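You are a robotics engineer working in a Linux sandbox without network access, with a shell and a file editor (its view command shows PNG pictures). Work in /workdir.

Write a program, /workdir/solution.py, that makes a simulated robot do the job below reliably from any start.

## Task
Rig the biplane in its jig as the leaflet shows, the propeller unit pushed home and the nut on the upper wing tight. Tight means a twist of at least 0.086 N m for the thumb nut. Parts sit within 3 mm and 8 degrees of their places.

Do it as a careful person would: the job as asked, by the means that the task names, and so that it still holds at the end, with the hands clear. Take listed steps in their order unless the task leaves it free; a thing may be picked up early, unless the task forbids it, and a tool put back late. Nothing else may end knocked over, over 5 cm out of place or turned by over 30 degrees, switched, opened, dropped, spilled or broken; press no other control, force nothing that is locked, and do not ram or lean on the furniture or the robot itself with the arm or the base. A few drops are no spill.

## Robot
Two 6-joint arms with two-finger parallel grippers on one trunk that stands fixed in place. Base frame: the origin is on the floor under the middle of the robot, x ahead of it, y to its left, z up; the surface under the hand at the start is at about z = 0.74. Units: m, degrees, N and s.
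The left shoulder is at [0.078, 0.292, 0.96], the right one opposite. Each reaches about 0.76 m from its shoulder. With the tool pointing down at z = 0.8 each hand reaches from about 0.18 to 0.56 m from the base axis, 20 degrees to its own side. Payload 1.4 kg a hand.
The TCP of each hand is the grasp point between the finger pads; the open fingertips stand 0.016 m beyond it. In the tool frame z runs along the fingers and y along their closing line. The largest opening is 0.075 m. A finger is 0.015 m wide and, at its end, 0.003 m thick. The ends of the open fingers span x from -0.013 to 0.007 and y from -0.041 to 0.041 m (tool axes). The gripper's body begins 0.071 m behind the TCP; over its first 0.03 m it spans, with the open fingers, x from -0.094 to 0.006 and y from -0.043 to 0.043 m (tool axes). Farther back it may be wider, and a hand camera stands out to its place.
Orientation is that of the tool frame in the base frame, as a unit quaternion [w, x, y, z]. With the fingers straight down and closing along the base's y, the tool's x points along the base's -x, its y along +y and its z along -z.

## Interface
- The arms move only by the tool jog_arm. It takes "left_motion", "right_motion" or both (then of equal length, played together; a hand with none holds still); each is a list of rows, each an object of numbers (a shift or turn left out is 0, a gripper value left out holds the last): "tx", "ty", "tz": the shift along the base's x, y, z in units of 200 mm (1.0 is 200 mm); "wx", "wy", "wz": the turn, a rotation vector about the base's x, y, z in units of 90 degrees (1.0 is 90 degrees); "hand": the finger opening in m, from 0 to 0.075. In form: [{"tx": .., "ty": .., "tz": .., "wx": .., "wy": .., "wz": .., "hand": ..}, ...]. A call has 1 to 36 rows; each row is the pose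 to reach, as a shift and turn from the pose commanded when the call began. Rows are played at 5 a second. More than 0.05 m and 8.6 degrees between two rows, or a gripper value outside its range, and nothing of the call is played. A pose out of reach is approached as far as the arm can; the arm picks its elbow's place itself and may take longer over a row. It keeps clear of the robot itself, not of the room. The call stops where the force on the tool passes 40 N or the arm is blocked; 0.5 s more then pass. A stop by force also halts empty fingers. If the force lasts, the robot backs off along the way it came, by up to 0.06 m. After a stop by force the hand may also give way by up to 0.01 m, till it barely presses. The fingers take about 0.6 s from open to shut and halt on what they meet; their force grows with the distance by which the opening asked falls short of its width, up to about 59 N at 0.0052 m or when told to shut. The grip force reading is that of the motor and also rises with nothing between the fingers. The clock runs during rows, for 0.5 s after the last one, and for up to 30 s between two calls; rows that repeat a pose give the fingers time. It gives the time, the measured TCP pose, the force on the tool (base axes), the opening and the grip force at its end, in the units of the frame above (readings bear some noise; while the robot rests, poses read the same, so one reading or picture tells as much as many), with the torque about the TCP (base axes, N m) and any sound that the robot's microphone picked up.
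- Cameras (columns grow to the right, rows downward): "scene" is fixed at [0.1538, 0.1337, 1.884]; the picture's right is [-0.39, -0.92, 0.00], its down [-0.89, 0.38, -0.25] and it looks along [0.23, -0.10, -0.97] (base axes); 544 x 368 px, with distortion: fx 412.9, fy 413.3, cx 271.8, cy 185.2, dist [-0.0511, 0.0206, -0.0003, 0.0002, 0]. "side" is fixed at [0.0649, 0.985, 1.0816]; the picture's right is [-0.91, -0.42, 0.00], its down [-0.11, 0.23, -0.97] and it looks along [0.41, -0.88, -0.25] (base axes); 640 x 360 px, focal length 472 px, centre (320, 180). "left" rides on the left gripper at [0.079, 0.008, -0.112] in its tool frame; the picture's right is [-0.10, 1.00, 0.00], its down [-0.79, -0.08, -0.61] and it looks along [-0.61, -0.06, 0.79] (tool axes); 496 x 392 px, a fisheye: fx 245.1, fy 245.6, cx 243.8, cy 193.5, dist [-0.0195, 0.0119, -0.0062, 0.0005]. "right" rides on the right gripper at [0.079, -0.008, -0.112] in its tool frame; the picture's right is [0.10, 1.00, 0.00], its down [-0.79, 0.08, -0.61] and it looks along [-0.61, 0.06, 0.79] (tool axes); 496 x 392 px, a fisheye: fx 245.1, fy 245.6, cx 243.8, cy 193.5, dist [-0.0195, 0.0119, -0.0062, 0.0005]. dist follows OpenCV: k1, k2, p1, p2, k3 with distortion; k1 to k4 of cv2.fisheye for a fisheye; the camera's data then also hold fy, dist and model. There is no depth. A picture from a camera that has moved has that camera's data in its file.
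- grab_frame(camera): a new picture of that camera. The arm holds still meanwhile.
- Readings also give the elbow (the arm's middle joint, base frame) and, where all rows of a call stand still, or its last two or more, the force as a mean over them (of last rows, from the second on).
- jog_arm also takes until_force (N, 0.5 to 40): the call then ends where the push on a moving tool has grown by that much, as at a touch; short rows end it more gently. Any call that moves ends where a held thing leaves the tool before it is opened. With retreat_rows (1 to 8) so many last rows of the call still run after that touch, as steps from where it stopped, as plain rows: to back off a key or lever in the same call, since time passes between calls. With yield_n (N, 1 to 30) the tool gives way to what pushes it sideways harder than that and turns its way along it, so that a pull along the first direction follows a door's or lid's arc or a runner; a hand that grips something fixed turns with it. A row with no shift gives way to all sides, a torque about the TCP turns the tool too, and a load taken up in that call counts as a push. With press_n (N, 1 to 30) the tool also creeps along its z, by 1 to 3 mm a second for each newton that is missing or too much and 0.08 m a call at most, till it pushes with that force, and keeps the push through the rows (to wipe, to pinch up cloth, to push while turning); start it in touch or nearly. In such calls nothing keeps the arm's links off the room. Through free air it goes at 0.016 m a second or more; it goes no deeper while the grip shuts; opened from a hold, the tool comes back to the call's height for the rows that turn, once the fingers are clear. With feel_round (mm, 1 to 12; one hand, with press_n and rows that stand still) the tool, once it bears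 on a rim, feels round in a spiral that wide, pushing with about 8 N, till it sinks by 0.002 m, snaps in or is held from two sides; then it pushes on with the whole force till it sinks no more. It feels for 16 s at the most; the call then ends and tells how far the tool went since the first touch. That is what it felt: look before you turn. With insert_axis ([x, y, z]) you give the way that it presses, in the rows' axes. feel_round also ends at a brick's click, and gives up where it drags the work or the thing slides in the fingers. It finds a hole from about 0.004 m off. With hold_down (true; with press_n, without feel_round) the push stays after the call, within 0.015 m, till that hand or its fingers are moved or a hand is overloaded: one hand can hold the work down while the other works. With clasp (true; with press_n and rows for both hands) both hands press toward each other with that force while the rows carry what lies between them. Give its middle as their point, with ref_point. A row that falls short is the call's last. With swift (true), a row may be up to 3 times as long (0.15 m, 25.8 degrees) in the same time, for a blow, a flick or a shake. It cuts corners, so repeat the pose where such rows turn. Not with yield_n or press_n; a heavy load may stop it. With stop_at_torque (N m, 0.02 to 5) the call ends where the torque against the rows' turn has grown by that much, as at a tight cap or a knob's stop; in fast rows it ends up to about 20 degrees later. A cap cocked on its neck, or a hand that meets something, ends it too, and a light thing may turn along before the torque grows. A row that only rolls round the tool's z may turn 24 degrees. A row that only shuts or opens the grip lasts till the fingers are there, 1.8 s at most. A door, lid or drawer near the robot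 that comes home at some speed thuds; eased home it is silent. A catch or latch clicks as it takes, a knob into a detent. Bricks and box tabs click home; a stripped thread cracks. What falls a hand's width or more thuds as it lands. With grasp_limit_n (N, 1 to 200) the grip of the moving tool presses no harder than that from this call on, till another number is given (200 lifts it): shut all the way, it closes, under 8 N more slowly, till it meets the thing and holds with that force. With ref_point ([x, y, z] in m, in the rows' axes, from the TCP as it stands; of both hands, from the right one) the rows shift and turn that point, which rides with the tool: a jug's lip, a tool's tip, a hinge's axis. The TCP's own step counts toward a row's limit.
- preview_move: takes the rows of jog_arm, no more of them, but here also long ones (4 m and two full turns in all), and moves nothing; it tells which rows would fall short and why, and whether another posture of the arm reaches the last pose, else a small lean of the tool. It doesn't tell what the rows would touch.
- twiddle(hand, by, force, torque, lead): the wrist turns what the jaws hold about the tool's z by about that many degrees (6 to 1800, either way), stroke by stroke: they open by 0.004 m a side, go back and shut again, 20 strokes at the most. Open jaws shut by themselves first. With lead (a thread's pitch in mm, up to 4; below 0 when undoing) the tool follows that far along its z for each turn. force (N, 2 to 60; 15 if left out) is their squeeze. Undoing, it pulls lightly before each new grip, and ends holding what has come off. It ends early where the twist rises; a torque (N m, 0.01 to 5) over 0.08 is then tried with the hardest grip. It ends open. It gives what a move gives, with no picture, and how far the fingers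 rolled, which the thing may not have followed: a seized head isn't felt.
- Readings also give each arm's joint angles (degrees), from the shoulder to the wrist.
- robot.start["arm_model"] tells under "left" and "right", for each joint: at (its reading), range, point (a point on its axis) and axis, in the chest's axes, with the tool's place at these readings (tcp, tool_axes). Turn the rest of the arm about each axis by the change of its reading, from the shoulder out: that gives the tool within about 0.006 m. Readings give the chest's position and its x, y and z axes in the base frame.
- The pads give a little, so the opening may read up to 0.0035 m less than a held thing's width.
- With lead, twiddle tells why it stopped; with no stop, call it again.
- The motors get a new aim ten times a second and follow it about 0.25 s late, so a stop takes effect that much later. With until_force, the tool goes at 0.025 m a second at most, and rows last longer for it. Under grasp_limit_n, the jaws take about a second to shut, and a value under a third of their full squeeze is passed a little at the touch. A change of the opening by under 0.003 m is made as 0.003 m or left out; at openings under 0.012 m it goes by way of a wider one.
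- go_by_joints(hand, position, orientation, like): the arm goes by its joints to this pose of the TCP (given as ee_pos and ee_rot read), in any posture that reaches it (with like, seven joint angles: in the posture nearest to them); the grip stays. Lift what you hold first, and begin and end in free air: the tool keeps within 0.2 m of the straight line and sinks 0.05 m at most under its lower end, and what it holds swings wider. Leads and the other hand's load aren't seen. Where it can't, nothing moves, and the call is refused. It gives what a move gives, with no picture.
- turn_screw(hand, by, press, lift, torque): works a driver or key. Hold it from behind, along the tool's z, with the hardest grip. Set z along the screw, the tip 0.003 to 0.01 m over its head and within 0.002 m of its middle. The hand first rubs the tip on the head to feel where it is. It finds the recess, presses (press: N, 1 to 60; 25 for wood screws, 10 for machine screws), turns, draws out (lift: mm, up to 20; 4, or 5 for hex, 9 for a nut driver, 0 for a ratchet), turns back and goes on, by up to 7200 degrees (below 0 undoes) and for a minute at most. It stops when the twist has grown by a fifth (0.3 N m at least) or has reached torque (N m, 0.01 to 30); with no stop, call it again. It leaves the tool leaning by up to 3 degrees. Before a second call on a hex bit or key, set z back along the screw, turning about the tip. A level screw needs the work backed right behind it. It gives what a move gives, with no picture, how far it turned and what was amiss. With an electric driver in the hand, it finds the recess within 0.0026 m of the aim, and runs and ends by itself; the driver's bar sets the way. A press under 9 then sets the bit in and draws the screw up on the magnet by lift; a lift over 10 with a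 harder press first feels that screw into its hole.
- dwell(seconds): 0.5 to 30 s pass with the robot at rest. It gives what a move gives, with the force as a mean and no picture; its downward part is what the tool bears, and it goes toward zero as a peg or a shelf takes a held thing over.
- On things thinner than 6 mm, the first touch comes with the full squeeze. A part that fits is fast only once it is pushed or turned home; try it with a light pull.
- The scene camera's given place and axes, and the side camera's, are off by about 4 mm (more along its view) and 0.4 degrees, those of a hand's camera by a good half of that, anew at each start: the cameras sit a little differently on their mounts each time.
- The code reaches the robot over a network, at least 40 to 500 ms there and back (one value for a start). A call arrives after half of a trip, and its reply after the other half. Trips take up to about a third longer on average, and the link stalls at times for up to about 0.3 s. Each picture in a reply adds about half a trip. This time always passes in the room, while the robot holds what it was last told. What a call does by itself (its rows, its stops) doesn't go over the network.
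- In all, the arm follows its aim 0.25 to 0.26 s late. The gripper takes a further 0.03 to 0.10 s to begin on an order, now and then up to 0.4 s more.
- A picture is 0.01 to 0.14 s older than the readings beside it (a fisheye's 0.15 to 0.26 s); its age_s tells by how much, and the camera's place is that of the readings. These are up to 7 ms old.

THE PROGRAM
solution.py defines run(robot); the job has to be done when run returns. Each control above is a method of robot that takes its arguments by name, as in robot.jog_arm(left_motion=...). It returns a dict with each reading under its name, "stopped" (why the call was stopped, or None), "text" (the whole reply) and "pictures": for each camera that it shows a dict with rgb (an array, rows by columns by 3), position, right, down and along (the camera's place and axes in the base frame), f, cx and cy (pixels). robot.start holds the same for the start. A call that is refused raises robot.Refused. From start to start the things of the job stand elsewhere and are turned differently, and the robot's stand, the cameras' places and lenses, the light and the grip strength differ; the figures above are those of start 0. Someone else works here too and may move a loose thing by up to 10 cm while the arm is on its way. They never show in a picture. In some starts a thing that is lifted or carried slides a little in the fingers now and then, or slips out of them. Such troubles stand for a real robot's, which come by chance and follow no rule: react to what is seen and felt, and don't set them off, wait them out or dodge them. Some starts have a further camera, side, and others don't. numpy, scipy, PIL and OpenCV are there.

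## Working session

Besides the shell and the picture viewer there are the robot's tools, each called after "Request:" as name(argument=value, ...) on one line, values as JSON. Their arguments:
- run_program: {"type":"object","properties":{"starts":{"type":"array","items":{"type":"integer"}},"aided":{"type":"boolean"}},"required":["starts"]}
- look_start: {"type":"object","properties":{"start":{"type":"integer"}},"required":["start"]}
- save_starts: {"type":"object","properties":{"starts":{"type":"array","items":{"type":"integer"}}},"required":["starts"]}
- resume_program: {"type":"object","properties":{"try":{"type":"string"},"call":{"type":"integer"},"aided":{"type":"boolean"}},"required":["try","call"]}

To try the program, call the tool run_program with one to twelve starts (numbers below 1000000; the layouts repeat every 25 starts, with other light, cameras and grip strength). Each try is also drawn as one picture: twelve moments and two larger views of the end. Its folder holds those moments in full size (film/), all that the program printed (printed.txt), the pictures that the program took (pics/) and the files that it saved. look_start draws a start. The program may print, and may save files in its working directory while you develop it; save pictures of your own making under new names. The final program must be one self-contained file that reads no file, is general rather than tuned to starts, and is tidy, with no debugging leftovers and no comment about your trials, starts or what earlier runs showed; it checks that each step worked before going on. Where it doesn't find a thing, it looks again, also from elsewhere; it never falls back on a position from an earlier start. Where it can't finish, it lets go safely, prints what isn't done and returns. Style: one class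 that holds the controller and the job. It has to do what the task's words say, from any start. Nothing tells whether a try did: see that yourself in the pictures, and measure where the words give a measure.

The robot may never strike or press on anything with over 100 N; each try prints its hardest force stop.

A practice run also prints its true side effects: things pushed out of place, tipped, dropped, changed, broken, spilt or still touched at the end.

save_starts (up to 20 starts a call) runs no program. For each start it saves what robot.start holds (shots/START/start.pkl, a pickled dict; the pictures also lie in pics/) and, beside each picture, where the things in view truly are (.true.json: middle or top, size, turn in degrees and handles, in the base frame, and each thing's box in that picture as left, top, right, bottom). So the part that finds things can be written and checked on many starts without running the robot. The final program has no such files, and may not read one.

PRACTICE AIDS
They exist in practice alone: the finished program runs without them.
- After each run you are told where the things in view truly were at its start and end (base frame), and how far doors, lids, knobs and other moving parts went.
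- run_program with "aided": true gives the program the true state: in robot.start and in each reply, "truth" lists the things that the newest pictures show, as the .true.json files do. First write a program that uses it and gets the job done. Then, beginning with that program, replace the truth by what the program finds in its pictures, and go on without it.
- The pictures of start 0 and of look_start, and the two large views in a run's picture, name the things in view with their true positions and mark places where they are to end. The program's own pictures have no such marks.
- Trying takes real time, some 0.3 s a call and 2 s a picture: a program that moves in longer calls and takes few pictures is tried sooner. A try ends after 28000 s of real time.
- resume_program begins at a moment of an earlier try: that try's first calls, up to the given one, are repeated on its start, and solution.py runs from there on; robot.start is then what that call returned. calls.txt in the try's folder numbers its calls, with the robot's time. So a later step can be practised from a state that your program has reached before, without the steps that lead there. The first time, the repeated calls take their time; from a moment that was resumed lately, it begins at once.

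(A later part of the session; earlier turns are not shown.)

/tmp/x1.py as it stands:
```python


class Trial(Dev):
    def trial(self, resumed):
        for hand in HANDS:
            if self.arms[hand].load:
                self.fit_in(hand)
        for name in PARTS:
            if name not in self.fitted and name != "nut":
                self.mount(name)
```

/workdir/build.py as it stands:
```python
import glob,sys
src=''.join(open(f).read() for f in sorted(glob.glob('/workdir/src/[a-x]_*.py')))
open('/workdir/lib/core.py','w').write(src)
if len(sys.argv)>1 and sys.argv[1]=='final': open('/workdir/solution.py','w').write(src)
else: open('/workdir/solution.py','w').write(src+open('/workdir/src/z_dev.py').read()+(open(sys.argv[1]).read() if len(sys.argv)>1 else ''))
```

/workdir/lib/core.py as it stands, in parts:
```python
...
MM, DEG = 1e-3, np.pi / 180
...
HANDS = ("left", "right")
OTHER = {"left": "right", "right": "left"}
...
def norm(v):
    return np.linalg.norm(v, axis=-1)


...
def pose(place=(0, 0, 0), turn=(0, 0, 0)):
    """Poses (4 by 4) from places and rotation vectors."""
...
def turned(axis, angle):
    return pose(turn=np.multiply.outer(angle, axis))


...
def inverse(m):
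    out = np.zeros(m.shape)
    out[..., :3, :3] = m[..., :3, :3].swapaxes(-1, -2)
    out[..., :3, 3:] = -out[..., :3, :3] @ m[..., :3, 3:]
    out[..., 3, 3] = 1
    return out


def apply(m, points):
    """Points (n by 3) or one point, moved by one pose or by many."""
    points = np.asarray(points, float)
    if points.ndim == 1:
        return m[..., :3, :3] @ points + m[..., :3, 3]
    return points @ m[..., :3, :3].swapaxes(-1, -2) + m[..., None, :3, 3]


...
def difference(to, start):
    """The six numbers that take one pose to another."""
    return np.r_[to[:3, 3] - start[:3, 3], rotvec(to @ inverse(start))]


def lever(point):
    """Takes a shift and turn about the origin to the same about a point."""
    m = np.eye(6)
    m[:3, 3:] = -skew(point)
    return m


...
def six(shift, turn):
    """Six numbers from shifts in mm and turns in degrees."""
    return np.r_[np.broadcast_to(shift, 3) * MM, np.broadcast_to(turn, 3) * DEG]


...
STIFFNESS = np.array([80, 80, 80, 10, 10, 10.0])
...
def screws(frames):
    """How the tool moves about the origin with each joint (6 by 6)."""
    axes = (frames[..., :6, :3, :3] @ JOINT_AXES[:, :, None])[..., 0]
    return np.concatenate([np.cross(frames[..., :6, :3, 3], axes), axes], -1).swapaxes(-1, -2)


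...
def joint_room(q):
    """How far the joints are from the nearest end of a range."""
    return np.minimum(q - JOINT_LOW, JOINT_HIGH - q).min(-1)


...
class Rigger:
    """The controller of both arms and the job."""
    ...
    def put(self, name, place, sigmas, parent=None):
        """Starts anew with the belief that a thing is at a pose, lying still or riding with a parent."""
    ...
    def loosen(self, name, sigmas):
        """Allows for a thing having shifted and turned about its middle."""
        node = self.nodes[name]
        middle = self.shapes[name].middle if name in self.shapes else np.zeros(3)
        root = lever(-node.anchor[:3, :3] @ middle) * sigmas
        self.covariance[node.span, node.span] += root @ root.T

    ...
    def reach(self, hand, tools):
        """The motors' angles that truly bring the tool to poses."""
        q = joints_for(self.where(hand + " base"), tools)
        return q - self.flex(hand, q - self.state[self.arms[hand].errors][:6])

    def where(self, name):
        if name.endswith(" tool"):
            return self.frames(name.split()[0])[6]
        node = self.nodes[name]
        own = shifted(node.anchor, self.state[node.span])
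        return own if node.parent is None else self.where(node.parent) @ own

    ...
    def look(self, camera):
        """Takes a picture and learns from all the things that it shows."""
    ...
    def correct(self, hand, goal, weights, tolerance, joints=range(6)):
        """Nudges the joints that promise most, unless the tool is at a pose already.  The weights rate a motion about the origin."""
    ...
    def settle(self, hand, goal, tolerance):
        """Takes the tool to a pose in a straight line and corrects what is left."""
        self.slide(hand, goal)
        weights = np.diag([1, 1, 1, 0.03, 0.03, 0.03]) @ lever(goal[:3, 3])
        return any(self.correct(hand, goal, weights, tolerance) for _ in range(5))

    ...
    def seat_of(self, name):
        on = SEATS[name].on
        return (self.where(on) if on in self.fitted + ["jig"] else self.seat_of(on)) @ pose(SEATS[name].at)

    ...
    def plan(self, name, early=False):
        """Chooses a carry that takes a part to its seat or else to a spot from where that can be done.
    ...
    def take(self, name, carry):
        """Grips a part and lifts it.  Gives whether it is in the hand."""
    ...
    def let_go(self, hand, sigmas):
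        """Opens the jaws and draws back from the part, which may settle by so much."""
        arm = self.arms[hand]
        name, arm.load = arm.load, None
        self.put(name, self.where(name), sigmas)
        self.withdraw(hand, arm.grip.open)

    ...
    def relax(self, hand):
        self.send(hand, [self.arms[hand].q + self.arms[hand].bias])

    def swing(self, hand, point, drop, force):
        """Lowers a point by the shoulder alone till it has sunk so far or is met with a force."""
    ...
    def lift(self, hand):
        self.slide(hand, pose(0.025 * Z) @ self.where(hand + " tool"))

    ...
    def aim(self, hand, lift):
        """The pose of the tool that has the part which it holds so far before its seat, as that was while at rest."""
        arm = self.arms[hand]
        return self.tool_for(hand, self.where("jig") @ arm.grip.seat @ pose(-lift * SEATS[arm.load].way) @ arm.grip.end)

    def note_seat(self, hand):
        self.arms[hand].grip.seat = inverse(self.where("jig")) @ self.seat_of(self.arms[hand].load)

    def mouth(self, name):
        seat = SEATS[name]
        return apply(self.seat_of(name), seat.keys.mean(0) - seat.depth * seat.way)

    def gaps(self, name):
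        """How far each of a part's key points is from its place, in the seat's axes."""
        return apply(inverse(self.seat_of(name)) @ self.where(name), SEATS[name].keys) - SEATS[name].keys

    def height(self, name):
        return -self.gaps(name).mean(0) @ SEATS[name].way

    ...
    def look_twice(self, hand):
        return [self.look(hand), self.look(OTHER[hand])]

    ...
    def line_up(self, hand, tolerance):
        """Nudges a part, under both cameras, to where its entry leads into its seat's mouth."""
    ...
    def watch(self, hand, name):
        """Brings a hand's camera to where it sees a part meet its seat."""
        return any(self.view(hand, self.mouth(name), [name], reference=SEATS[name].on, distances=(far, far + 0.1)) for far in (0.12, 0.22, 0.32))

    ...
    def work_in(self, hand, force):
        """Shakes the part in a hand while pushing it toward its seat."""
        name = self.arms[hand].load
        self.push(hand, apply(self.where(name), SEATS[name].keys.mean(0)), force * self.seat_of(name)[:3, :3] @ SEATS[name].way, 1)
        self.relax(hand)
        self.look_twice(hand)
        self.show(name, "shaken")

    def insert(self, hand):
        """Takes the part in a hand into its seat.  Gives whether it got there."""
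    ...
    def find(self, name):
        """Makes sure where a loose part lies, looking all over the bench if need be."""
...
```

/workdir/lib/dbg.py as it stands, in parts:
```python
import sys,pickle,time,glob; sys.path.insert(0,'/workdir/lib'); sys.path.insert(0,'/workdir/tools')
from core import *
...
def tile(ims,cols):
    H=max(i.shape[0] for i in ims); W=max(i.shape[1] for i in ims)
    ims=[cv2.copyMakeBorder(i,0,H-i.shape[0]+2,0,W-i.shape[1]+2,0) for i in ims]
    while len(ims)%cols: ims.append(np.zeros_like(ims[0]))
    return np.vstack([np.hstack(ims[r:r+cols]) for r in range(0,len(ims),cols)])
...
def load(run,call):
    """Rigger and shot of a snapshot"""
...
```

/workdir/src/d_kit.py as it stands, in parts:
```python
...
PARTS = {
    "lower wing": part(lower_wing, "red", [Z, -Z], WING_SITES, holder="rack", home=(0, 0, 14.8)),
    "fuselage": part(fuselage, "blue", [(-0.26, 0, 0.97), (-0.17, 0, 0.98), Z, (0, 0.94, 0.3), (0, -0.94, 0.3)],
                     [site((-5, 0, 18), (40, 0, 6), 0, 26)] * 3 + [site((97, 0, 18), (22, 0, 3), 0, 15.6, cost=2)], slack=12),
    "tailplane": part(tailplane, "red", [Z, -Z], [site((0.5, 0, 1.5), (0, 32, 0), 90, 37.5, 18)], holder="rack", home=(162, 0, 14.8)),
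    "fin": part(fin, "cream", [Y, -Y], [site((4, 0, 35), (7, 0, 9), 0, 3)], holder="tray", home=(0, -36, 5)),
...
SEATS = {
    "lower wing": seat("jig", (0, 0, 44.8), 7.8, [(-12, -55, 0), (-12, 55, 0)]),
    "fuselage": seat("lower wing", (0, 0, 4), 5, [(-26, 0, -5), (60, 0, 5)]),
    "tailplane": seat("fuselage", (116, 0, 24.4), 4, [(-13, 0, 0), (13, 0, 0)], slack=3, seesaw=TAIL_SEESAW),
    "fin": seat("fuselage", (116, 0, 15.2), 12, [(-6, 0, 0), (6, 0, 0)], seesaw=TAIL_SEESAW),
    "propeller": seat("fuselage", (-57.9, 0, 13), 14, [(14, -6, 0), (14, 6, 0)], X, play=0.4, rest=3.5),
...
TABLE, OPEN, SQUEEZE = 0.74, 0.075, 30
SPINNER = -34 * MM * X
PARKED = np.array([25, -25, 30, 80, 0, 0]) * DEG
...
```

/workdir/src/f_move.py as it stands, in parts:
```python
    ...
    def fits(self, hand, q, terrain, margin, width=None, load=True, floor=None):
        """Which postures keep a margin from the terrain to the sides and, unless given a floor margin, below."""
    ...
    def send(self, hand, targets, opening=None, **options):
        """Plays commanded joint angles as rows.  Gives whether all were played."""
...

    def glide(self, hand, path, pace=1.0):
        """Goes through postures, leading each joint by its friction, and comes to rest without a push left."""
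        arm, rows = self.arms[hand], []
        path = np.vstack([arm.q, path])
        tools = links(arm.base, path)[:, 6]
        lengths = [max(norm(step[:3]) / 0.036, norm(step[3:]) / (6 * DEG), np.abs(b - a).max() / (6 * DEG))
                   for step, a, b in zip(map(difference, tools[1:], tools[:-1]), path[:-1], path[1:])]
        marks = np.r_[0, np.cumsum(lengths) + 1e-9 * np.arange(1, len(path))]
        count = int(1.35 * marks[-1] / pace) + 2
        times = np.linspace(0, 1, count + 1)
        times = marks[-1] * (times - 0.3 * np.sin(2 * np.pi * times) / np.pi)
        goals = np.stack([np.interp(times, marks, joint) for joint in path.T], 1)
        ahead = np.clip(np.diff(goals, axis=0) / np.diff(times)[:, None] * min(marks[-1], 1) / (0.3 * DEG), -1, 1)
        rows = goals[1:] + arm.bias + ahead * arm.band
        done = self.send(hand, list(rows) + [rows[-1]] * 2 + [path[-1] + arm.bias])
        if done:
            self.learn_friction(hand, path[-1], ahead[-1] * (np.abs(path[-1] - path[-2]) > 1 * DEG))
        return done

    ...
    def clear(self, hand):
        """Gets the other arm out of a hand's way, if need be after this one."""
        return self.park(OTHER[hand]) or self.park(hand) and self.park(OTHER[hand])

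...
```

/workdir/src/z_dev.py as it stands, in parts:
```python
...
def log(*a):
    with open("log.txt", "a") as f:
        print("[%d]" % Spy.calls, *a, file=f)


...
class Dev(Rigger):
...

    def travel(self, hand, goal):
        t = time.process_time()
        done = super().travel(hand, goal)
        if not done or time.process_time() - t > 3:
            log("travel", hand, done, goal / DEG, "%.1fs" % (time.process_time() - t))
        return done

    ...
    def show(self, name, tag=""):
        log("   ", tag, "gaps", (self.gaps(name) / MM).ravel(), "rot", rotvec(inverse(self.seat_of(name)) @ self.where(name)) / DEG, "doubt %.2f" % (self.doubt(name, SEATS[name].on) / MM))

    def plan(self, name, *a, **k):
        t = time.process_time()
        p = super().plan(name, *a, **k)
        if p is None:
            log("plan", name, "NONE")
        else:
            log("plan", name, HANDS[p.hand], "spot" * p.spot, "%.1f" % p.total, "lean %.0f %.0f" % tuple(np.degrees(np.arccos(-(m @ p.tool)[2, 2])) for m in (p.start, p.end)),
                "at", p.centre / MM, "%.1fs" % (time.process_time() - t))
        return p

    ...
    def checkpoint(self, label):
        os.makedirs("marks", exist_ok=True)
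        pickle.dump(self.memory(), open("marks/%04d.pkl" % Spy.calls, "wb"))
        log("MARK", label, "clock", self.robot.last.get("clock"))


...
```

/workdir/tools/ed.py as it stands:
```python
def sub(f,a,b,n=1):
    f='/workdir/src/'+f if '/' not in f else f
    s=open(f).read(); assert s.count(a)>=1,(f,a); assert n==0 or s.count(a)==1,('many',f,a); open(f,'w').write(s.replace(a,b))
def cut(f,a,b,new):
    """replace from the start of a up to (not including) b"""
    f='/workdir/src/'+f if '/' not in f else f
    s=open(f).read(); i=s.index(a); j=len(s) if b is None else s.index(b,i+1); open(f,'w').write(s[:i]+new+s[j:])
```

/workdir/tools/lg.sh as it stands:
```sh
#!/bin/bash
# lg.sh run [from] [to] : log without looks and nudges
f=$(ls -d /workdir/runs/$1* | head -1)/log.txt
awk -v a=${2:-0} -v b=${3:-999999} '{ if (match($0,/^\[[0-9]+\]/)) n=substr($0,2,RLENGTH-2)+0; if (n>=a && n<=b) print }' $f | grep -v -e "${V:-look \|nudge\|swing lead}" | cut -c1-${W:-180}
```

Request:
resume_program(try="033_start9", call=471)

```text
start 9: the program ran to its end; ended at 897 s after 5 calls; force stops 0; side effects: none; picture: runs/034_start9/film.png
truly, at the start (base frame, m): lower wing middle [0.395, 0.27, 0.76], turned -90.0 degrees; upper wing middle [0.477, 0.27, 0.757], turned -90.0 degrees; tailplane middle [0.557, 0.27, 0.756], turned -90.0 degrees; fuselage middle [0.547, 0.071, 0.775], turned -98.0 degrees; wing strut middle [0.537, -0.364, 0.775], turned -90.0 degrees; wing strut middle [0.537, -0.4, 0.775], turned -90.0 degrees; wing pylon middle [0.615, -0.305, 0.751], turned -146.0 degrees; tail fin middle [0.542, -0.436, 0.77], turned -90.0 degrees; propeller unit middle [0.411, -0.4, 0.771], turned -90.0 degrees; thumb nut middle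 [0.56, -0.174, 0.746], turned 9.0 degrees; mailing box lid flap middle [0.3, -0.581, 0.741], turned to 0.0 degrees (shut 90.0, open 0.0); mailing box left lid wing middle [0.191, -0.671, 0.741], turned to 0.0 degrees (shut 90.0, open 0.0); mailing box lid middle [0.3, -0.673, 0.741], turned to 0.0 degrees (shut 90.0, open 0.0); mailing box right lid wing middle [0.409, -0.671, 0.741], turned to 0.0 degrees (shut 90.0, open 0.0); mailing box left back ear middle [0.181, -0.771, 0.741], turned to 0.0 degrees (shut 90.0, open 0.0); mailing box back wall middle [0.3, -0.77, 0.741], turned to -0.0 degrees (shut 90.0, open 0.0)
truly, at the end (base frame, m): lower wing middle [0.465, -0.035, 0.79], turned -90.0 degrees; upper wing middle [0.477, 0.27, 0.757], turned -90.0 degrees; tailplane middle [0.58, -0.035, 0.814], turned -90.0 degrees; fuselage middle [0.503, -0.035, 0.802], turned -90.0 degrees; wing strut middle [0.464, 0.061, 0.815], turned -90.0 degrees; wing strut middle [0.462, -0.131, 0.815], turned -89.0 degrees; wing pylon middle [0.461, -0.035, 0.828], turned -91.0 degrees; tail fin middle [0.585, -0.035, 0.829], turned -90.0 degrees; propeller unit middle [0.395, -0.034, 0.8], turned -92.0 degrees; thumb nut middle [0.56, -0.174, 0.746], turned 9.0 degrees; biplane leaflet middle [0.722, -0.015, 0.885], turned -90.0 degrees; mailing box lid flap middle [0.3, -0.581, 0.741], turned to 0.0 degrees (shut 90.0, open 0.0); mailing box left lid wing middle [0.191, -0.671, 0.741], turned to 0.0 degrees (shut 90.0, open 0.0); mailing box lid middle [0.3, -0.673, 0.741], turned to 0.0 degrees (shut 90.0, open 0.0)
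truly, parts that move: mailing box lid flap turns from 90 (shut) to 0 (open) degrees: 0 at the start, 0 to 0 on the way, 0 at the end; mailing box left lid wing turns from 90 (shut) to 0 (open) degrees: 0 at the start, 0 to 0 on the way, 0 at the end; mailing box lid turns from 90 (shut) to 0 (open) degrees: 0 at the start, 0 to 0 on the way, 0 at the end; mailing box right lid wing turns from 90 (shut) to 0 (open) degrees: 0 at the start, 0 to 0 on the way, 0 at the end; mailing box left back ear turns from 90 (shut) to 0 (open) degrees: 0 at the start, 0 to 0 on the way, 0 at the end; mailing box back wall turns from 90 (shut) to 0 (open) degrees: -0 at the start, -0 to -0 on the way, -0 at the end; mailing box right back ear turns from 90 (shut) to 0 (open) degrees: 0 at the start, 0 to 0 on the way, 0 at the end
^^^^^^^^^^^^^^^^^^^^^^^^^^^^^
TypeError: Dev.travel() takes 3 positional arguments but 4 were given
```

```bash
cd /workdir; V='look \|nudge\|refit\|edging' tools/lg.sh 034 | cut -c1-170 | head -70
```

```text
[476] plan upper wing left  0.4 lean 6 6 at [ 0.   74.69  2.  ] 3.9s
[476] Traceback (most recent call last):
  File "solution.py", line 2109, in run
    r.work() if not hasattr(r, "trial") else r.trial(resumed)
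                                             ~~~~~~~^^^^^^^^^
  File "solution.py", line 2123, in trial
    self.mount(name)
    ~~~~~~~~~~^^^^^^
  File "solution.py", line 1927, in mount
    if not self.clear(hand) or not self.take(name, carry):
                                   ~~~~~~~~~^^^^^^^^^^^^^
  File "solution.py", line 2076, in take
    done = super().take(name, carry)
  File "solution.py", line 1525, in take
    if not self.travel(hand, self.reach(hand, self.where(name) @ grip @ pose(-0.03 * Z)), opening):
           ~~~~~~~~~~~^^^^^^^^^^^^^^^^^^^^^^^^^^^^^^^^^^^^^^^^^^^^^^^^^^^^^^^^^^^^^^^^^^^^^^^^^^^^
TypeError: Dev.travel() takes 3 positional arguments but 4 were given

[476] MARK end clock 897.0
```

```bash
cd /workdir && python3 - <<'EOF'
import sys; sys.path.insert(0,'tools')
from ed import *
sub('src/z_dev.py','def travel(self, hand, goal):','def travel(self, hand, goal, *a):')
sub('src/z_dev.py','super().travel(hand, goal)','super().travel(hand, goal, *a)')
EOF
python3 build.py /tmp/x1.py
```

```text
(no output)
```

Request:
resume_program(try="033_start9", call=471)

```text
start 9: the program ran to its end; ended at 956 s after 42 calls; force stops 0; side effects: none; picture: runs/035_start9/film.png
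truly, at the start (base frame, m): lower wing middle [0.395, 0.27, 0.76], turned -90.0 degrees; upper wing middle [0.477, 0.27, 0.757], turned -90.0 degrees; tailplane middle [0.557, 0.27, 0.756], turned -90.0 degrees; fuselage middle [0.547, 0.071, 0.775], turned -98.0 degrees; wing strut middle [0.537, -0.364, 0.775], turned -90.0 degrees; wing strut middle [0.537, -0.4, 0.775], turned -90.0 degrees; wing pylon middle [0.615, -0.305, 0.751], turned -146.0 degrees; tail fin middle [0.542, -0.436, 0.77], turned -90.0 degrees; propeller unit middle [0.411, -0.4, 0.771], turned -90.0 degrees; thumb nut middle [0.56, -0.174, 0.746], turned 9.0 degrees; mailing box lid flap middle [0.3, -0.581, 0.741], turned to 0.0 degrees (shut 90.0, open 0.0); mailing box left lid wing middle [0.191, -0.671, 0.741], turned to 0.0 degrees (shut 90.0, open 0.0); mailing box lid middle [0.3, -0.673, 0.741], turned to 0.0 degrees (shut 90.0, open 0.0); mailing box right lid wing middle [0.409, -0.671, 0.741], turned to 0.0 degrees (shut 90.0, open 0.0); mailing box left back ear middle [0.181, -0.771, 0.741], turned to 0.0 degrees (shut 90.0, open 0.0); mailing box back wall middle [0.3, -0.77, 0.741], turned to -0.0 degrees (shut 90.0, open 0.0)
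truly, at the end (base frame, m): lower wing middle [0.465, -0.035, 0.79], turned -90.0 degrees; upper wing middle [0.461, -0.034, 0.841], turned -90.0 degrees; tailplane middle [0.58, -0.036, 0.814], turned -90.0 degrees; fuselage middle [0.503, -0.035, 0.802], turned -90.0 degrees; wing strut middle [0.464, 0.061, 0.815], turned -90.0 degrees; wing strut middle [0.462, -0.131, 0.815], turned -89.0 degrees; wing pylon middle [0.461, -0.035, 0.828], turned -91.0 degrees; tail fin middle [0.585, -0.036, 0.829], turned -90.0 degrees; propeller unit middle [0.395, -0.034, 0.799], turned -92.0 degrees; thumb nut middle [0.56, -0.174, 0.746], turned 9.0 degrees; biplane leaflet middle [0.722, -0.015, 0.885], turned -90.0 degrees
truly, parts that move: mailing box lid flap turns from 90 (shut) to 0 (open) degrees: 0 at the start, 0 to 0 on the way, 0 at the end; mailing box left lid wing turns from 90 (shut) to 0 (open) degrees: 0 at the start, 0 to 0 on the way, 0 at the end; mailing box lid turns from 90 (shut) to 0 (open) degrees: 0 at the start, 0 to 0 on the way, 0 at the end; mailing box right lid wing turns from 90 (shut) to 0 (open) degrees: 0 at the start, 0 to 0 on the way, 0 at the end; mailing box left back ear turns from 90 (shut) to 0 (open) degrees: 0 at the start, 0 to 0 on the way, 0 at the end; mailing box back wall turns from 90 (shut) to 0 (open) degrees: -0 at the start, -0 to -0 on the way, -0 at the end
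```

```bash
cd /workdir; V='look \|nudge\|refit\|edging' tools/lg.sh 035 | cut -c1-170 | head -70
```

```text
[476] plan upper wing left  0.4 lean 3 3 at [ 0.   66.05  2.  ] 4.2s
[480] settle left True [ 0.14 -1.43 -0.1  -0.25 -0.2  -0.21] in 1
[483] settle left True [-0.33 -0.38 -0.72  0.35  0.12 -0.62] in 2
[487] take upper wing True width 51.2 force 25.7 off plan [-0.57  0.49 -1.09  0.23  0.66 -0.39]
[487] MARK taken upper wing clock 920.4
[491] MARK ready upper wing clock 935.7
[493]     miss 4.22 gaps [-1.91 -3.26 25.85 -1.91 -3.41 25.84 -2.41 -3.33 26.31 -1.41 -3.34 25.37] rot [-0.45  0.03 -0.48] doubt 0.58
[496]     miss 1.15 gaps [ 0.88  0.65 12.1   0.88  0.66 12.15  0.91  0.66 12.42  0.85  0.66 11.83] rot [-0.28 -0.15  0.03] doubt 0.51
[499]     miss 0.94 gaps [ 0.63  0.65 14.59  0.63  0.68 14.65  0.75  0.67 14.91  0.51  0.66 14.33] rot [-0.28 -0.16  0.11] doubt 0.48
[502]     miss 0.19 gaps [ 0.28 -0.14 14.82  0.28 -0.09 14.83  0.43 -0.11 15.39  0.12 -0.11 14.27] rot [-0.54 -0.03  0.15] doubt 0.47
[503]   swing lead 1.92 [ 0.01  0.54  0.39 -0.14 -0.05  0.04] sunk 6.38
[506]     swung gaps [-0.63  0.46  9.91 -0.63  0.51  9.79 -0.44  0.49 10.06 -0.82  0.48  9.64] rot [-0.2   0.4   0.18] doubt 0.46
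[506] MARK entered upper wing clock 947.7
[509]     lowered gaps [-0.05  0.29  0.44 -0.05  0.35  0.39  0.15  0.32  0.48 -0.26  0.32  0.34] rot [-0.07  0.16  0.19] doubt 0.44
[509] MARK inserted upper wing clock 950.6
[513]     released gaps [-0.02  0.16  0.2  -0.02  0.21  0.27  0.17  0.19 -0.05 -0.2   0.18  0.52] rot [ 0.28 -0.23  0.17] doubt 0.66
[513] MARK fitted upper wing clock 955.5
[513] MARK end clock 955.5
```

```bash
cd /workdir
cat > /tmp/x3.py <<'EOF'


class Trial(Dev):
    def trial(self, resumed):
        name = "nut"
        self.find(name)
        carry = self.plan(name)
        hand = HANDS[carry.hand]
        self.clear(hand)
        self.take(name, carry)
        self.checkpoint("taken")
        seat = SEATS[name]
        self.note_seat(hand)
        self.travel(hand, self.reach(hand, self.aim(hand, seat.depth + 0.012)))
        self.look(hand)
        self.watch(OTHER[hand], name)
        self.line_up(hand, seat.play)
        self.checkpoint("lined")
        self.swing(hand, self.mouth(name), self.height(name) - 3 * MM, 1)
        self.relax(hand)
        self.look_twice(hand)
        self.show(name, "swung")
        self.work_in(hand, 1.5)
        log("q", self.arms[hand].q / DEG)
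EOF
python3 build.py /tmp/x3.py; echo "035_start9 513" > resume.txt
```

```text
(no output)
```

Request:
resume_program(try="035_start9", call=513)

```text
start 9: the program ran to its end; ended at 1049 s after 47 calls; force stops 0; side effects: biplane nut is still touched; picture: runs/036_start9/film.png
truly, at the start (base frame, m): lower wing middle [0.395, 0.27, 0.76], turned -90.0 degrees; upper wing middle [0.477, 0.27, 0.757], turned -90.0 degrees; tailplane middle [0.557, 0.27, 0.756], turned -90.0 degrees; fuselage middle [0.547, 0.071, 0.775], turned -98.0 degrees; wing strut middle [0.537, -0.364, 0.775], turned -90.0 degrees; wing strut middle [0.537, -0.4, 0.775], turned -90.0 degrees; wing pylon middle [0.615, -0.305, 0.751], turned -146.0 degrees; tail fin middle [0.542, -0.436, 0.77], turned -90.0 degrees; propeller unit middle [0.411, -0.4, 0.771], turned -90.0 degrees; thumb nut middle [0.56, -0.174, 0.746], turned 9.0 degrees; mailing box lid flap middle [0.3, -0.581, 0.741], turned to 0.0 degrees (shut 90.0, open 0.0); mailing box left lid wing middle [0.191, -0.671, 0.741], turned to 0.0 degrees (shut 90.0, open 0.0); mailing box lid middle [0.3, -0.673, 0.741], turned to 0.0 degrees (shut 90.0, open 0.0); mailing box right lid wing middle [0.409, -0.671, 0.741], turned to 0.0 degrees (shut 90.0, open 0.0); mailing box left back ear middle [0.181, -0.771, 0.741], turned to 0.0 degrees (shut 90.0, open 0.0); mailing box back wall middle [0.3, -0.77, 0.741], turned to -0.0 degrees (shut 90.0, open 0.0)
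truly, at the end (base frame, m): lower wing middle [0.465, -0.035, 0.79], turned -90.0 degrees; upper wing middle [0.461, -0.035, 0.841], turned -90.0 degrees; tailplane middle [0.581, -0.035, 0.814], turned -90.0 degrees; fuselage middle [0.504, -0.035, 0.803], turned -90.0 degrees; wing strut middle [0.463, 0.061, 0.815], turned -90.0 degrees; wing strut middle [0.463, -0.131, 0.815], turned -90.0 degrees; wing pylon middle [0.462, -0.035, 0.828], turned -91.0 degrees; tail fin middle [0.586, -0.035, 0.829], turned -91.0 degrees; propeller unit middle [0.396, -0.034, 0.8], turned -92.0 degrees; thumb nut middle [0.452, -0.035, 0.854], turned -75.0 degrees; biplane leaflet middle [0.722, -0.015, 0.885], turned -90.0 degrees; pendant lamp rocker middle [0.784, 0.237, 1.193], turned to 7.0 degrees (shut -7.0, open 7.0); ceiling lamp rocker middle [0.784, 0.264, 1.193], turned to 7.0 degrees (shut -7.0, open 7.0)
truly, parts that move: mailing box lid flap turns from 90 (shut) to 0 (open) degrees: 0 at the start, 0 to 0 on the way, 0 at the end; mailing box left lid wing turns from 90 (shut) to 0 (open) degrees: 0 at the start, 0 to 0 on the way, 0 at the end; mailing box lid turns from 90 (shut) to 0 (open) degrees: 0 at the start, 0 to 0 on the way, 0 at the end; mailing box right lid wing turns from 90 (shut) to 0 (open) degrees: 0 at the start, 0 to 0 on the way, 0 at the end; mailing box left back ear turns from 90 (shut) to 0 (open) degrees: 0 at the start, 0 to 0 on the way, 0 at the end; mailing box back wall turns from 90 (shut) to 0 (open) degrees: -0 at the start, -0 to -0 on the way, -0 at the end; pendant lamp rocker turns from -7 (shut) to 7 (open) degrees: 7 at the start, 7 to 7 on the way, 7 at the end; ceiling lamp rocker turns from -7 (shut) to 7 (open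) degrees: 7 at the start, 7 to 7 on the way, 7 at the end
```

```bash
cd /workdir; V='look \|nudge\|refit\|edging' tools/lg.sh 036 | cut -c1-170 | head -70
```

```text
[516] plan nut right  1.3 lean 19 17 at [ 0.    0.   11.19] 3.3s
[521] settle right True [ 0.92  0.5  -1.07 -0.29  0.12 -0.08] in 2
[528] settle right False [ 0.27  0.18 -1.39  0.15  0.45 -0.46] in 6
[532] take nut True width 18.4 force 26.7 off plan [ 0.69  1.42 -1.02 -1.33  0.36 -0.01]
[532] MARK taken clock 997.9
[538]     miss 2.48 gaps [ 2.5   3.73 20.25] rot [0.15 0.23 1.04] doubt 1.13
[541]     miss 1.08 gaps [-0.39 -0.83 10.37] rot [-0.17 -0.11 -0.  ] doubt 1.13
[544]     miss 0.25 gaps [-0.07  0.14 10.43] rot [ 0.18 -0.23 -1.11] doubt 1.14
[544] MARK lined clock 1023.4
[545]   swing lead 2.29 [ 0.05  0.82 -0.31  0.21 -0.04 -0.  ] sunk 5.30
[546]   swing lead 2.59 [ 0.07  0.81 -0.24  0.17 -0.1   0.01] sunk 5.50
[547]   swing lead 2.89 [ 0.    0.93 -0.41  0.28 -0.06 -0.01] sunk 5.78
[548]   swing lead 3.19 [-0.01  0.88 -0.24  0.17 -0.06 -0.01] sunk 6.13
[549]   swing lead 3.49 [ 0.02  1.13 -0.7   0.48 -0.09 -0.  ] sunk 6.11
[550]   swing lead 3.79 [ 0.02  1.06 -0.54  0.38 -0.09 -0.  ] sunk 6.19
[551]   swing lead 4.09 [ 0.06  0.99 -0.42  0.29 -0.09 -0.03] sunk 6.26
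[552]   swing lead 4.39 [ 0.04  1.39 -1.1   0.82 -0.12 -0.03] sunk 6.36
[553]   swing lead 4.69 [ 0.1   1.35 -1.05  0.8  -0.13 -0.01] sunk 6.30
[556]     swung gaps [-0.17  0.26  4.83] rot [-0.28  0.52 -1.45] doubt 1.14
[560]     shaken gaps [-0.09  0.29  4.82] rot [-0.31  0.62 -1.01] doubt 1.14
[560] q [ 34.04  48.3  -29.49  65.2  -13.88  53.08]
[560] MARK end clock 1047.4
```

```bash
cd /workdir && cat > src/g_nut.py <<'EOF'

    # ---- the nut

    def stroke_round(self, hand, middle, point):
        """Postures that turn the tool clockwise round an upright axis through a point by the turret and the wrist alone,
        to both sides of a middle one, and how far they make it tilt or rise."""
        used, weights = [0, 3, 4, 5], np.diag([1, 1, 0.2, 0.01, 0.01, 0.03]) @ lever(point)
        goals = pose(point) @ turned(Z, np.linspace(0.5, -0.5, 9) * STROKE) @ pose(-point) @ self.frames(hand, middle)[6]
        path = np.tile(middle, (len(goals), 1))
        for _ in range(7):
            frames = self.frames(hand, path)
            misses = np.array([lever(-tool[:3, 3]) @ difference(goal, tool) for goal, tool in zip(goals, frames[:, 6])])
            path[:, used] += 0.8 * (np.linalg.pinv((weights @ screws(frames))[..., used]) @ (misses @ weights.T)[..., None])[..., 0]
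        return path, norm(misses @ lever(point).T * [1, 1, 1, 0.03, 0.03, 0.03]).max()

    def stance(self):
        """Chooses a hand and its pose, relative to the nut's seat, at the middle of the turning strokes."""
        seat, terrain, choices = self.seat_of("nut"), self.terrain("nut"), []
        centre = apply(seat, NUT_GRIP)
        for hand, lean, side in itertools.product(HANDS, np.arange(10, 50, 4) * DEG, np.arange(-30, 31, 15) * DEG):
            outward = apply(inverse(seat), self.arms[hand].base[:3, 3])
            beyond = (NUT_GRIP[2] - 3 * MM - 8 * MM * np.sin(lean)) / np.cos(lean)
            tool = pose(NUT_GRIP) @ turned(Z, np.arctan2(-outward[1], -outward[0]) + side) @ turned(Y, np.pi - lean) @ pose((1 * MM, 0, beyond - 16 * MM))
            middle = self.reach(hand, seat @ tool)
            if joint_room(middle) > 4 * DEG:
                path, wobble = self.stroke_round(hand, middle, centre)
                if joint_room(path).min() > 4 * DEG and self.fits(hand, path, terrain, 4 * MM, NUT_OPENING, False, 1 * MM).all():
                    choices.append((wobble + 0.1 * MM * max(12 - joint_room(middle) / DEG, 0), hand, tool))
                    log("stance", hand, "%.0f %.0f %.2f" % (lean / DEG, side / DEG, wobble / MM), middle / DEG)
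        if not choices:
            raise RuntimeError("the nut is out of reach")
        return min(choices, key=lambda choice: choice[0])[1:]

    def turn_nut(self, hand, tool, squeeze):
        """Gives the nut one stroke, with a squeeze that lets the fingers slip at a safe twist.  Gives the twist that they met."""
        arm, seat = self.arms[hand], self.seat_of("nut")
        centre = apply(seat, NUT_GRIP)
        goal = self.reach(hand, seat @ tool)
        for _ in range(4):
            middle = np.r_[goal[0], arm.q[1:3], goal[3:]]
            path = self.stroke_to(hand, middle, seat @ tool, centre)
EOF
python3 - <<'EOF'
import sys; sys.path.insert(0,'/workdir/tools')
open('/workdir/src/g_nut.py','w').write('''
    # ---- the nut

    def stroke(self, hand, tool, posture):
        """Postures that turn the tool clockwise round the stud, to both sides of a pose, by the turret and the wrist alone;
        the other joints stay as in a given posture.  Gives them and how far they make the tool tilt or rise."""
        seat, used = self.seat_of("nut"), [0, 3, 4, 5]
        about = lever(apply(seat, NUT_GRIP))
        goals, weights = seat @ turned(Z, np.linspace(0.5, -0.5, 9) * STROKE) @ tool, np.diag([1, 1, 0.1, 0.005, 0.005, 0.03]) @ about
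        path = self.reach(hand, goals)
        path[:, 3] += (path[:, 1:3] - posture[1:3]).sum(1)
        path[:, 1:3] = posture[1:3]
        for _ in range(4):
            frames = self.frames(hand, path)
            misses = np.array([lever(-place[:3, 3]) @ difference(goal, place) for goal, place in zip(goals, frames[:, 6])])
            path[:, used] += (np.linalg.pinv((weights @ screws(frames))[..., used]) @ (misses @ weights.T)[..., None])[..., 0]
        return path, norm(misses @ about.T * [1, 1, 1, 0.03, 0.03, 0.03]).max()

    def stance(self):
        """Chooses a hand and its pose, relative to the nut's seat, at the middle of the turning strokes."""
        seat, terrain, choices = self.seat_of("nut"), self.terrain("nut"), []
        for hand, lean, side in itertools.product(HANDS, np.arange(10, 50, 4) * DEG, np.arange(-30, 31, 15) * DEG):
            x, y, _ = -apply(inverse(seat), self.arms[hand].base[:3, 3])
            beyond = (NUT_GRIP[2] - 3 * MM - 8 * MM * np.sin(lean)) / np.cos(lean)
            tool = pose(NUT_GRIP) @ turned(Z, np.arctan2(y, x) + side) @ turned(Y, np.pi - lean) @ pose((1 * MM, 0, beyond - 16 * MM))
            q = self.reach(hand, seat @ turned(Z, np.array([-0.35, 0, 0.35]) * STROKE) @ tool)
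            if joint_room(q).min() > 2 * DEG:
                path, wobble = self.stroke(hand, tool, q.mean(0))
                if joint_room(path).min() > 4 * DEG and self.fits(hand, path, terrain, 4 * MM, NUT_OPENING, False, 0.5 * MM).all():
                    choices.append((wobble + 0.1 * MM * max(12 - joint_room(q).min() / DEG, 0), hand, tool, q.mean(0)))
        if not choices:
            raise RuntimeError("the nut is out of reach")
        return min(choices, key=lambda choice: choice[0])[1:]

    def turn_nut(self, hand, tool, squeeze):
        """Gives the nut a stroke, with a squeeze at which the fingers slip before the thread is harmed.  Gives the twist met."""
        arm, centre = self.arms[hand], apply(self.seat_of("nut"), NUT_GRIP)
        for _ in range(5):
            self.loosen("nut", six((0.3, 0.3, 0.3), 0.5))
            self.look(hand)
            path, _ = self.stroke(hand, tool, arm.q)
            goal = self.frames(hand, path[0])[6]
            log("   off", (lever(centre - goal[:3, 3]) @ difference(self.where(hand + " tool"), goal))[:3] / MM, "nut", self.gaps("nut")[0] / MM,
                "fus", self.gaps("fuselage").ravel() / MM)
            if self.correct(hand, goal, np.diag([1, 1, 0, 0, 0, 0]) @ lever(centre), 1.2 * MM, (0, 3, 4)):
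                break
        self.send(hand, [arm.command] * 7, 0, grasp_limit_n=squeeze)
        gripped = arm.width
        self.glide(hand, path[1:], learn=False)
        short, rates = path[-1] - arm.q, (path[-1] - path[-2]) / (STROKE / (len(path) - 1))
        twist = (STIFFNESS * short) @ rates
        log("stroke twist %.3f" % twist, "short", short / DEG, "width %.1f %.1f" % (gripped / MM, arm.width / MM), self.robot.last[hand + "_finger_force"], self.robot.last[hand + "_torque"])
        self.send(hand, [arm.q + arm.bias] * 2, NUT_OPENING)
        self.glide(hand, path[-2::-1])
        return twist
''')
from ed import *
sub('/workdir/src/d_kit.py','SPINNER = -34 * MM * X','SPINNER, NUT_GRIP, NUT_OPENING, STROKE = -34 * MM * X, 10.6 * MM * Z, 0.032, 110 * DEG')
sub('/workdir/src/f_move.py','def glide(self, hand, path, pace=1.0):','def glide(self, hand, path, pace=1.0, learn=True):')
sub('/workdir/src/f_move.py','''        if done:
            self.learn_friction''','''        if done and learn:
            self.learn_friction''')
EOF
cat > /tmp/t.py <<'EOF'
import sys,pickle,numpy as np
sys.path.insert(0,'/workdir/lib')
import core; from core import *
np.set_printoptions(precision=2,suppress=True,linewidth=200)
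class R:
    start=pickle.load(open('/workdir/runs/036_start9/start.pkl','rb'))
r=Rigger(R()); vars(r).update(pickle.load(open('/workdir/runs/036_start9/marks/0560.pkl','rb')))
r.arms['right'].load=None; r.put('nut',r.where('nut'),six(1,1))
import time
for dx,dy in ((0,0),(0.05,0.035),(-0.05,0.1),(0.05,0.12),(0,0.035)):
    for h in HANDS: r.nodes[h+' base'].anchor[:3,3]-=(dx,dy,0)
    t=time.time()
    try:
        hand,tool,q=r.stance()
        path,w=r.stroke(hand,tool,q)
        print(dx,dy,hand,'lean %.0f'%np.degrees(np.arccos(-tool[2,2])),'wobble %.2f'%(w/MM),'%.1fs'%(time.time()-t)); print((path/DEG)[::4])
    except RuntimeError as e: print(dx,dy,e)
    for h in HANDS: r.nodes[h+' base'].anchor[:3,3]+=(dx,dy,0)
EOF
python3 build.py; python3 /tmp/t.py
```

```text
0 0 right lean 10 wobble 0.51 1.2s
[[ 33.66  55.06 -40.23  72.55   7.13 -39.98]
 [ 32.45  55.06 -40.23  70.26  -1.6   13.21]
 [ 31.42  55.06 -40.23  75.88  -8.54  67.01]]
0.05 0.035 left lean 22 wobble 2.30 0.8s
[[-38.16  51.31 -33.58  51.53  18.61 -47.75]
 [-35.6   51.31 -33.58  47.87  -0.64   7.32]
 [-33.35  51.31 -33.58  52.91 -18.07  63.17]]
-0.05 0.1 left lean 10 wobble 0.51 1.2s
[[-35.    32.59  -2.2   51.12  10.11 -61.29]
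 [-36.26  32.59  -2.2   45.64   3.07  -7.75]
 [-37.71  32.59  -2.2   48.08  -5.59  45.21]]
0.05 0.12 left lean 10 wobble 0.43 0.8s
[[-26.36  51.48 -34.56  63.27   9.47 -52.58]
 [-27.51  51.48 -34.56  58.94   1.62   0.87]
 [-28.7   51.48 -34.56  62.69  -6.55  54.26]]
0 0.035 left lean 10 wobble 0.52 1.1s
[[-37.94  52.91 -37.26  66.24  10.3  -64.26]
 [-38.97  52.91 -37.26  60.41   3.52 -10.43]
 [-40.2   52.91 -37.26  62.46  -5.29  42.73]]
```

```bash
cd /workdir && cat > /tmp/x3.py <<'EOF'


class Trial(Dev):
    def trial(self, resumed):
        name = "nut"
        self.let_go("right", six(0.5, 1))
        self.look_twice("right")
        self.show(name, "released")
        self.put(name, self.where(name), six(0.3, 1), "fuselage")
        hand, tool, posture = self.stance()
        log("stance", hand, posture / DEG)
        path, _ = self.stroke(hand, tool, posture)
        first = self.frames(hand, path[0])[6]
        self.travel(hand, self.reach(hand, pose(0.03 * Z) @ first), NUT_OPENING)
        self.look(hand)
        path, _ = self.stroke(hand, tool, posture)
        self.settle(hand, self.frames(hand, path[0])[6], 1.2 * MM)
        self.checkpoint("stance")
        tight = 0
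        for k in range(32):
            twist = self.turn_nut(hand, tool, 10)
            if k % 4 == 3:
                self.look(OTHER[hand])
                self.show(name, "after %d" % (k + 1))
                self.checkpoint("strokes")
            tight = tight + 1 if twist > 0.1 else 0
            if tight > 2:
                break
        self.lift(hand)
        self.look_twice(hand)
        for name in PARTS:
            self.show(name, name)
EOF
python3 build.py /tmp/x3.py; echo "036_start9 560" > resume.txt
```

```text
(no output)
```

Request:
resume_program(try="036_start9", call=560)

```text
start 9: the program ran to its end; ended at 1687 s after 244 calls; force stops 0; side effects: none; picture: runs/037_start9/film.png
truly, at the start (base frame, m): lower wing middle [0.395, 0.27, 0.76], turned -90.0 degrees; upper wing middle [0.477, 0.27, 0.757], turned -90.0 degrees; tailplane middle [0.557, 0.27, 0.756], turned -90.0 degrees; fuselage middle [0.547, 0.071, 0.775], turned -98.0 degrees; wing strut middle [0.537, -0.364, 0.775], turned -90.0 degrees; wing strut middle [0.537, -0.4, 0.775], turned -90.0 degrees; wing pylon middle [0.615, -0.305, 0.751], turned -146.0 degrees; tail fin middle [0.542, -0.436, 0.77], turned -90.0 degrees; propeller unit middle [0.411, -0.4, 0.771], turned -90.0 degrees; thumb nut middle [0.56, -0.174, 0.746], turned 9.0 degrees; mailing box lid flap middle [0.3, -0.581, 0.741], turned to 0.0 degrees (shut 90.0, open 0.0); mailing box left lid wing middle [0.191, -0.671, 0.741], turned to 0.0 degrees (shut 90.0, open 0.0); mailing box lid middle [0.3, -0.673, 0.741], turned to 0.0 degrees (shut 90.0, open 0.0); mailing box right lid wing middle [0.409, -0.671, 0.741], turned to 0.0 degrees (shut 90.0, open 0.0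); mailing box left back ear middle [0.181, -0.771, 0.741], turned to 0.0 degrees (shut 90.0, open 0.0); mailing box back wall middle [0.3, -0.77, 0.741], turned to -0.0 degrees (shut 90.0, open 0.0)
truly, at the end (base frame, m): lower wing middle [0.465, -0.035, 0.79], turned -90.0 degrees; upper wing middle [0.461, -0.034, 0.841], turned -90.0 degrees; tailplane middle [0.581, -0.035, 0.814], turned -91.0 degrees; fuselage middle [0.503, -0.035, 0.802], turned -90.0 degrees; wing strut middle [0.463, 0.061, 0.815], turned -90.0 degrees; wing strut middle [0.462, -0.13, 0.815], turned -90.0 degrees; wing pylon middle [0.461, -0.034, 0.828], turned -91.0 degrees; tail fin middle [0.585, -0.035, 0.829], turned -90.0 degrees; propeller unit middle [0.396, -0.034, 0.8], turned -90.0 degrees; thumb nut middle [0.452, -0.034, 0.85], turned -55.0 degrees; biplane leaflet middle [0.722, -0.015, 0.885], turned -90.0 degrees; pendant lamp rocker middle [0.784, 0.237, 1.193], turned to 7.0 degrees (shut -7.0, open 7.0)
truly, parts that move: mailing box lid flap turns from 90 (shut) to 0 (open) degrees: 0 at the start, 0 to 0 on the way, 0 at the end; mailing box left lid wing turns from 90 (shut) to 0 (open) degrees: 0 at the start, 0 to 0 on the way, 0 at the end; mailing box lid turns from 90 (shut) to 0 (open) degrees: 0 at the start, 0 to 0 on the way, 0 at the end; mailing box right lid wing turns from 90 (shut) to 0 (open) degrees: 0 at the start, 0 to 0 on the way, 0 at the end; mailing box left back ear turns from 90 (shut) to 0 (open) degrees: 0 at the start, 0 to 0 on the way, 0 at the end; mailing box back wall turns from 90 (shut) to 0 (open) degrees: -0 at the start, -0 to -0 on the way, -0 at the end; pendant lamp rocker turns from -7 (shut) to 7 (open) degrees: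 7 at the start, 7 to 7 on the way, 7 at the end; ceiling lamp rocker turns from -7 (shut) to 7 (open) degrees: 7 at the start, 7 to 7 on the way, 7 at the end
```

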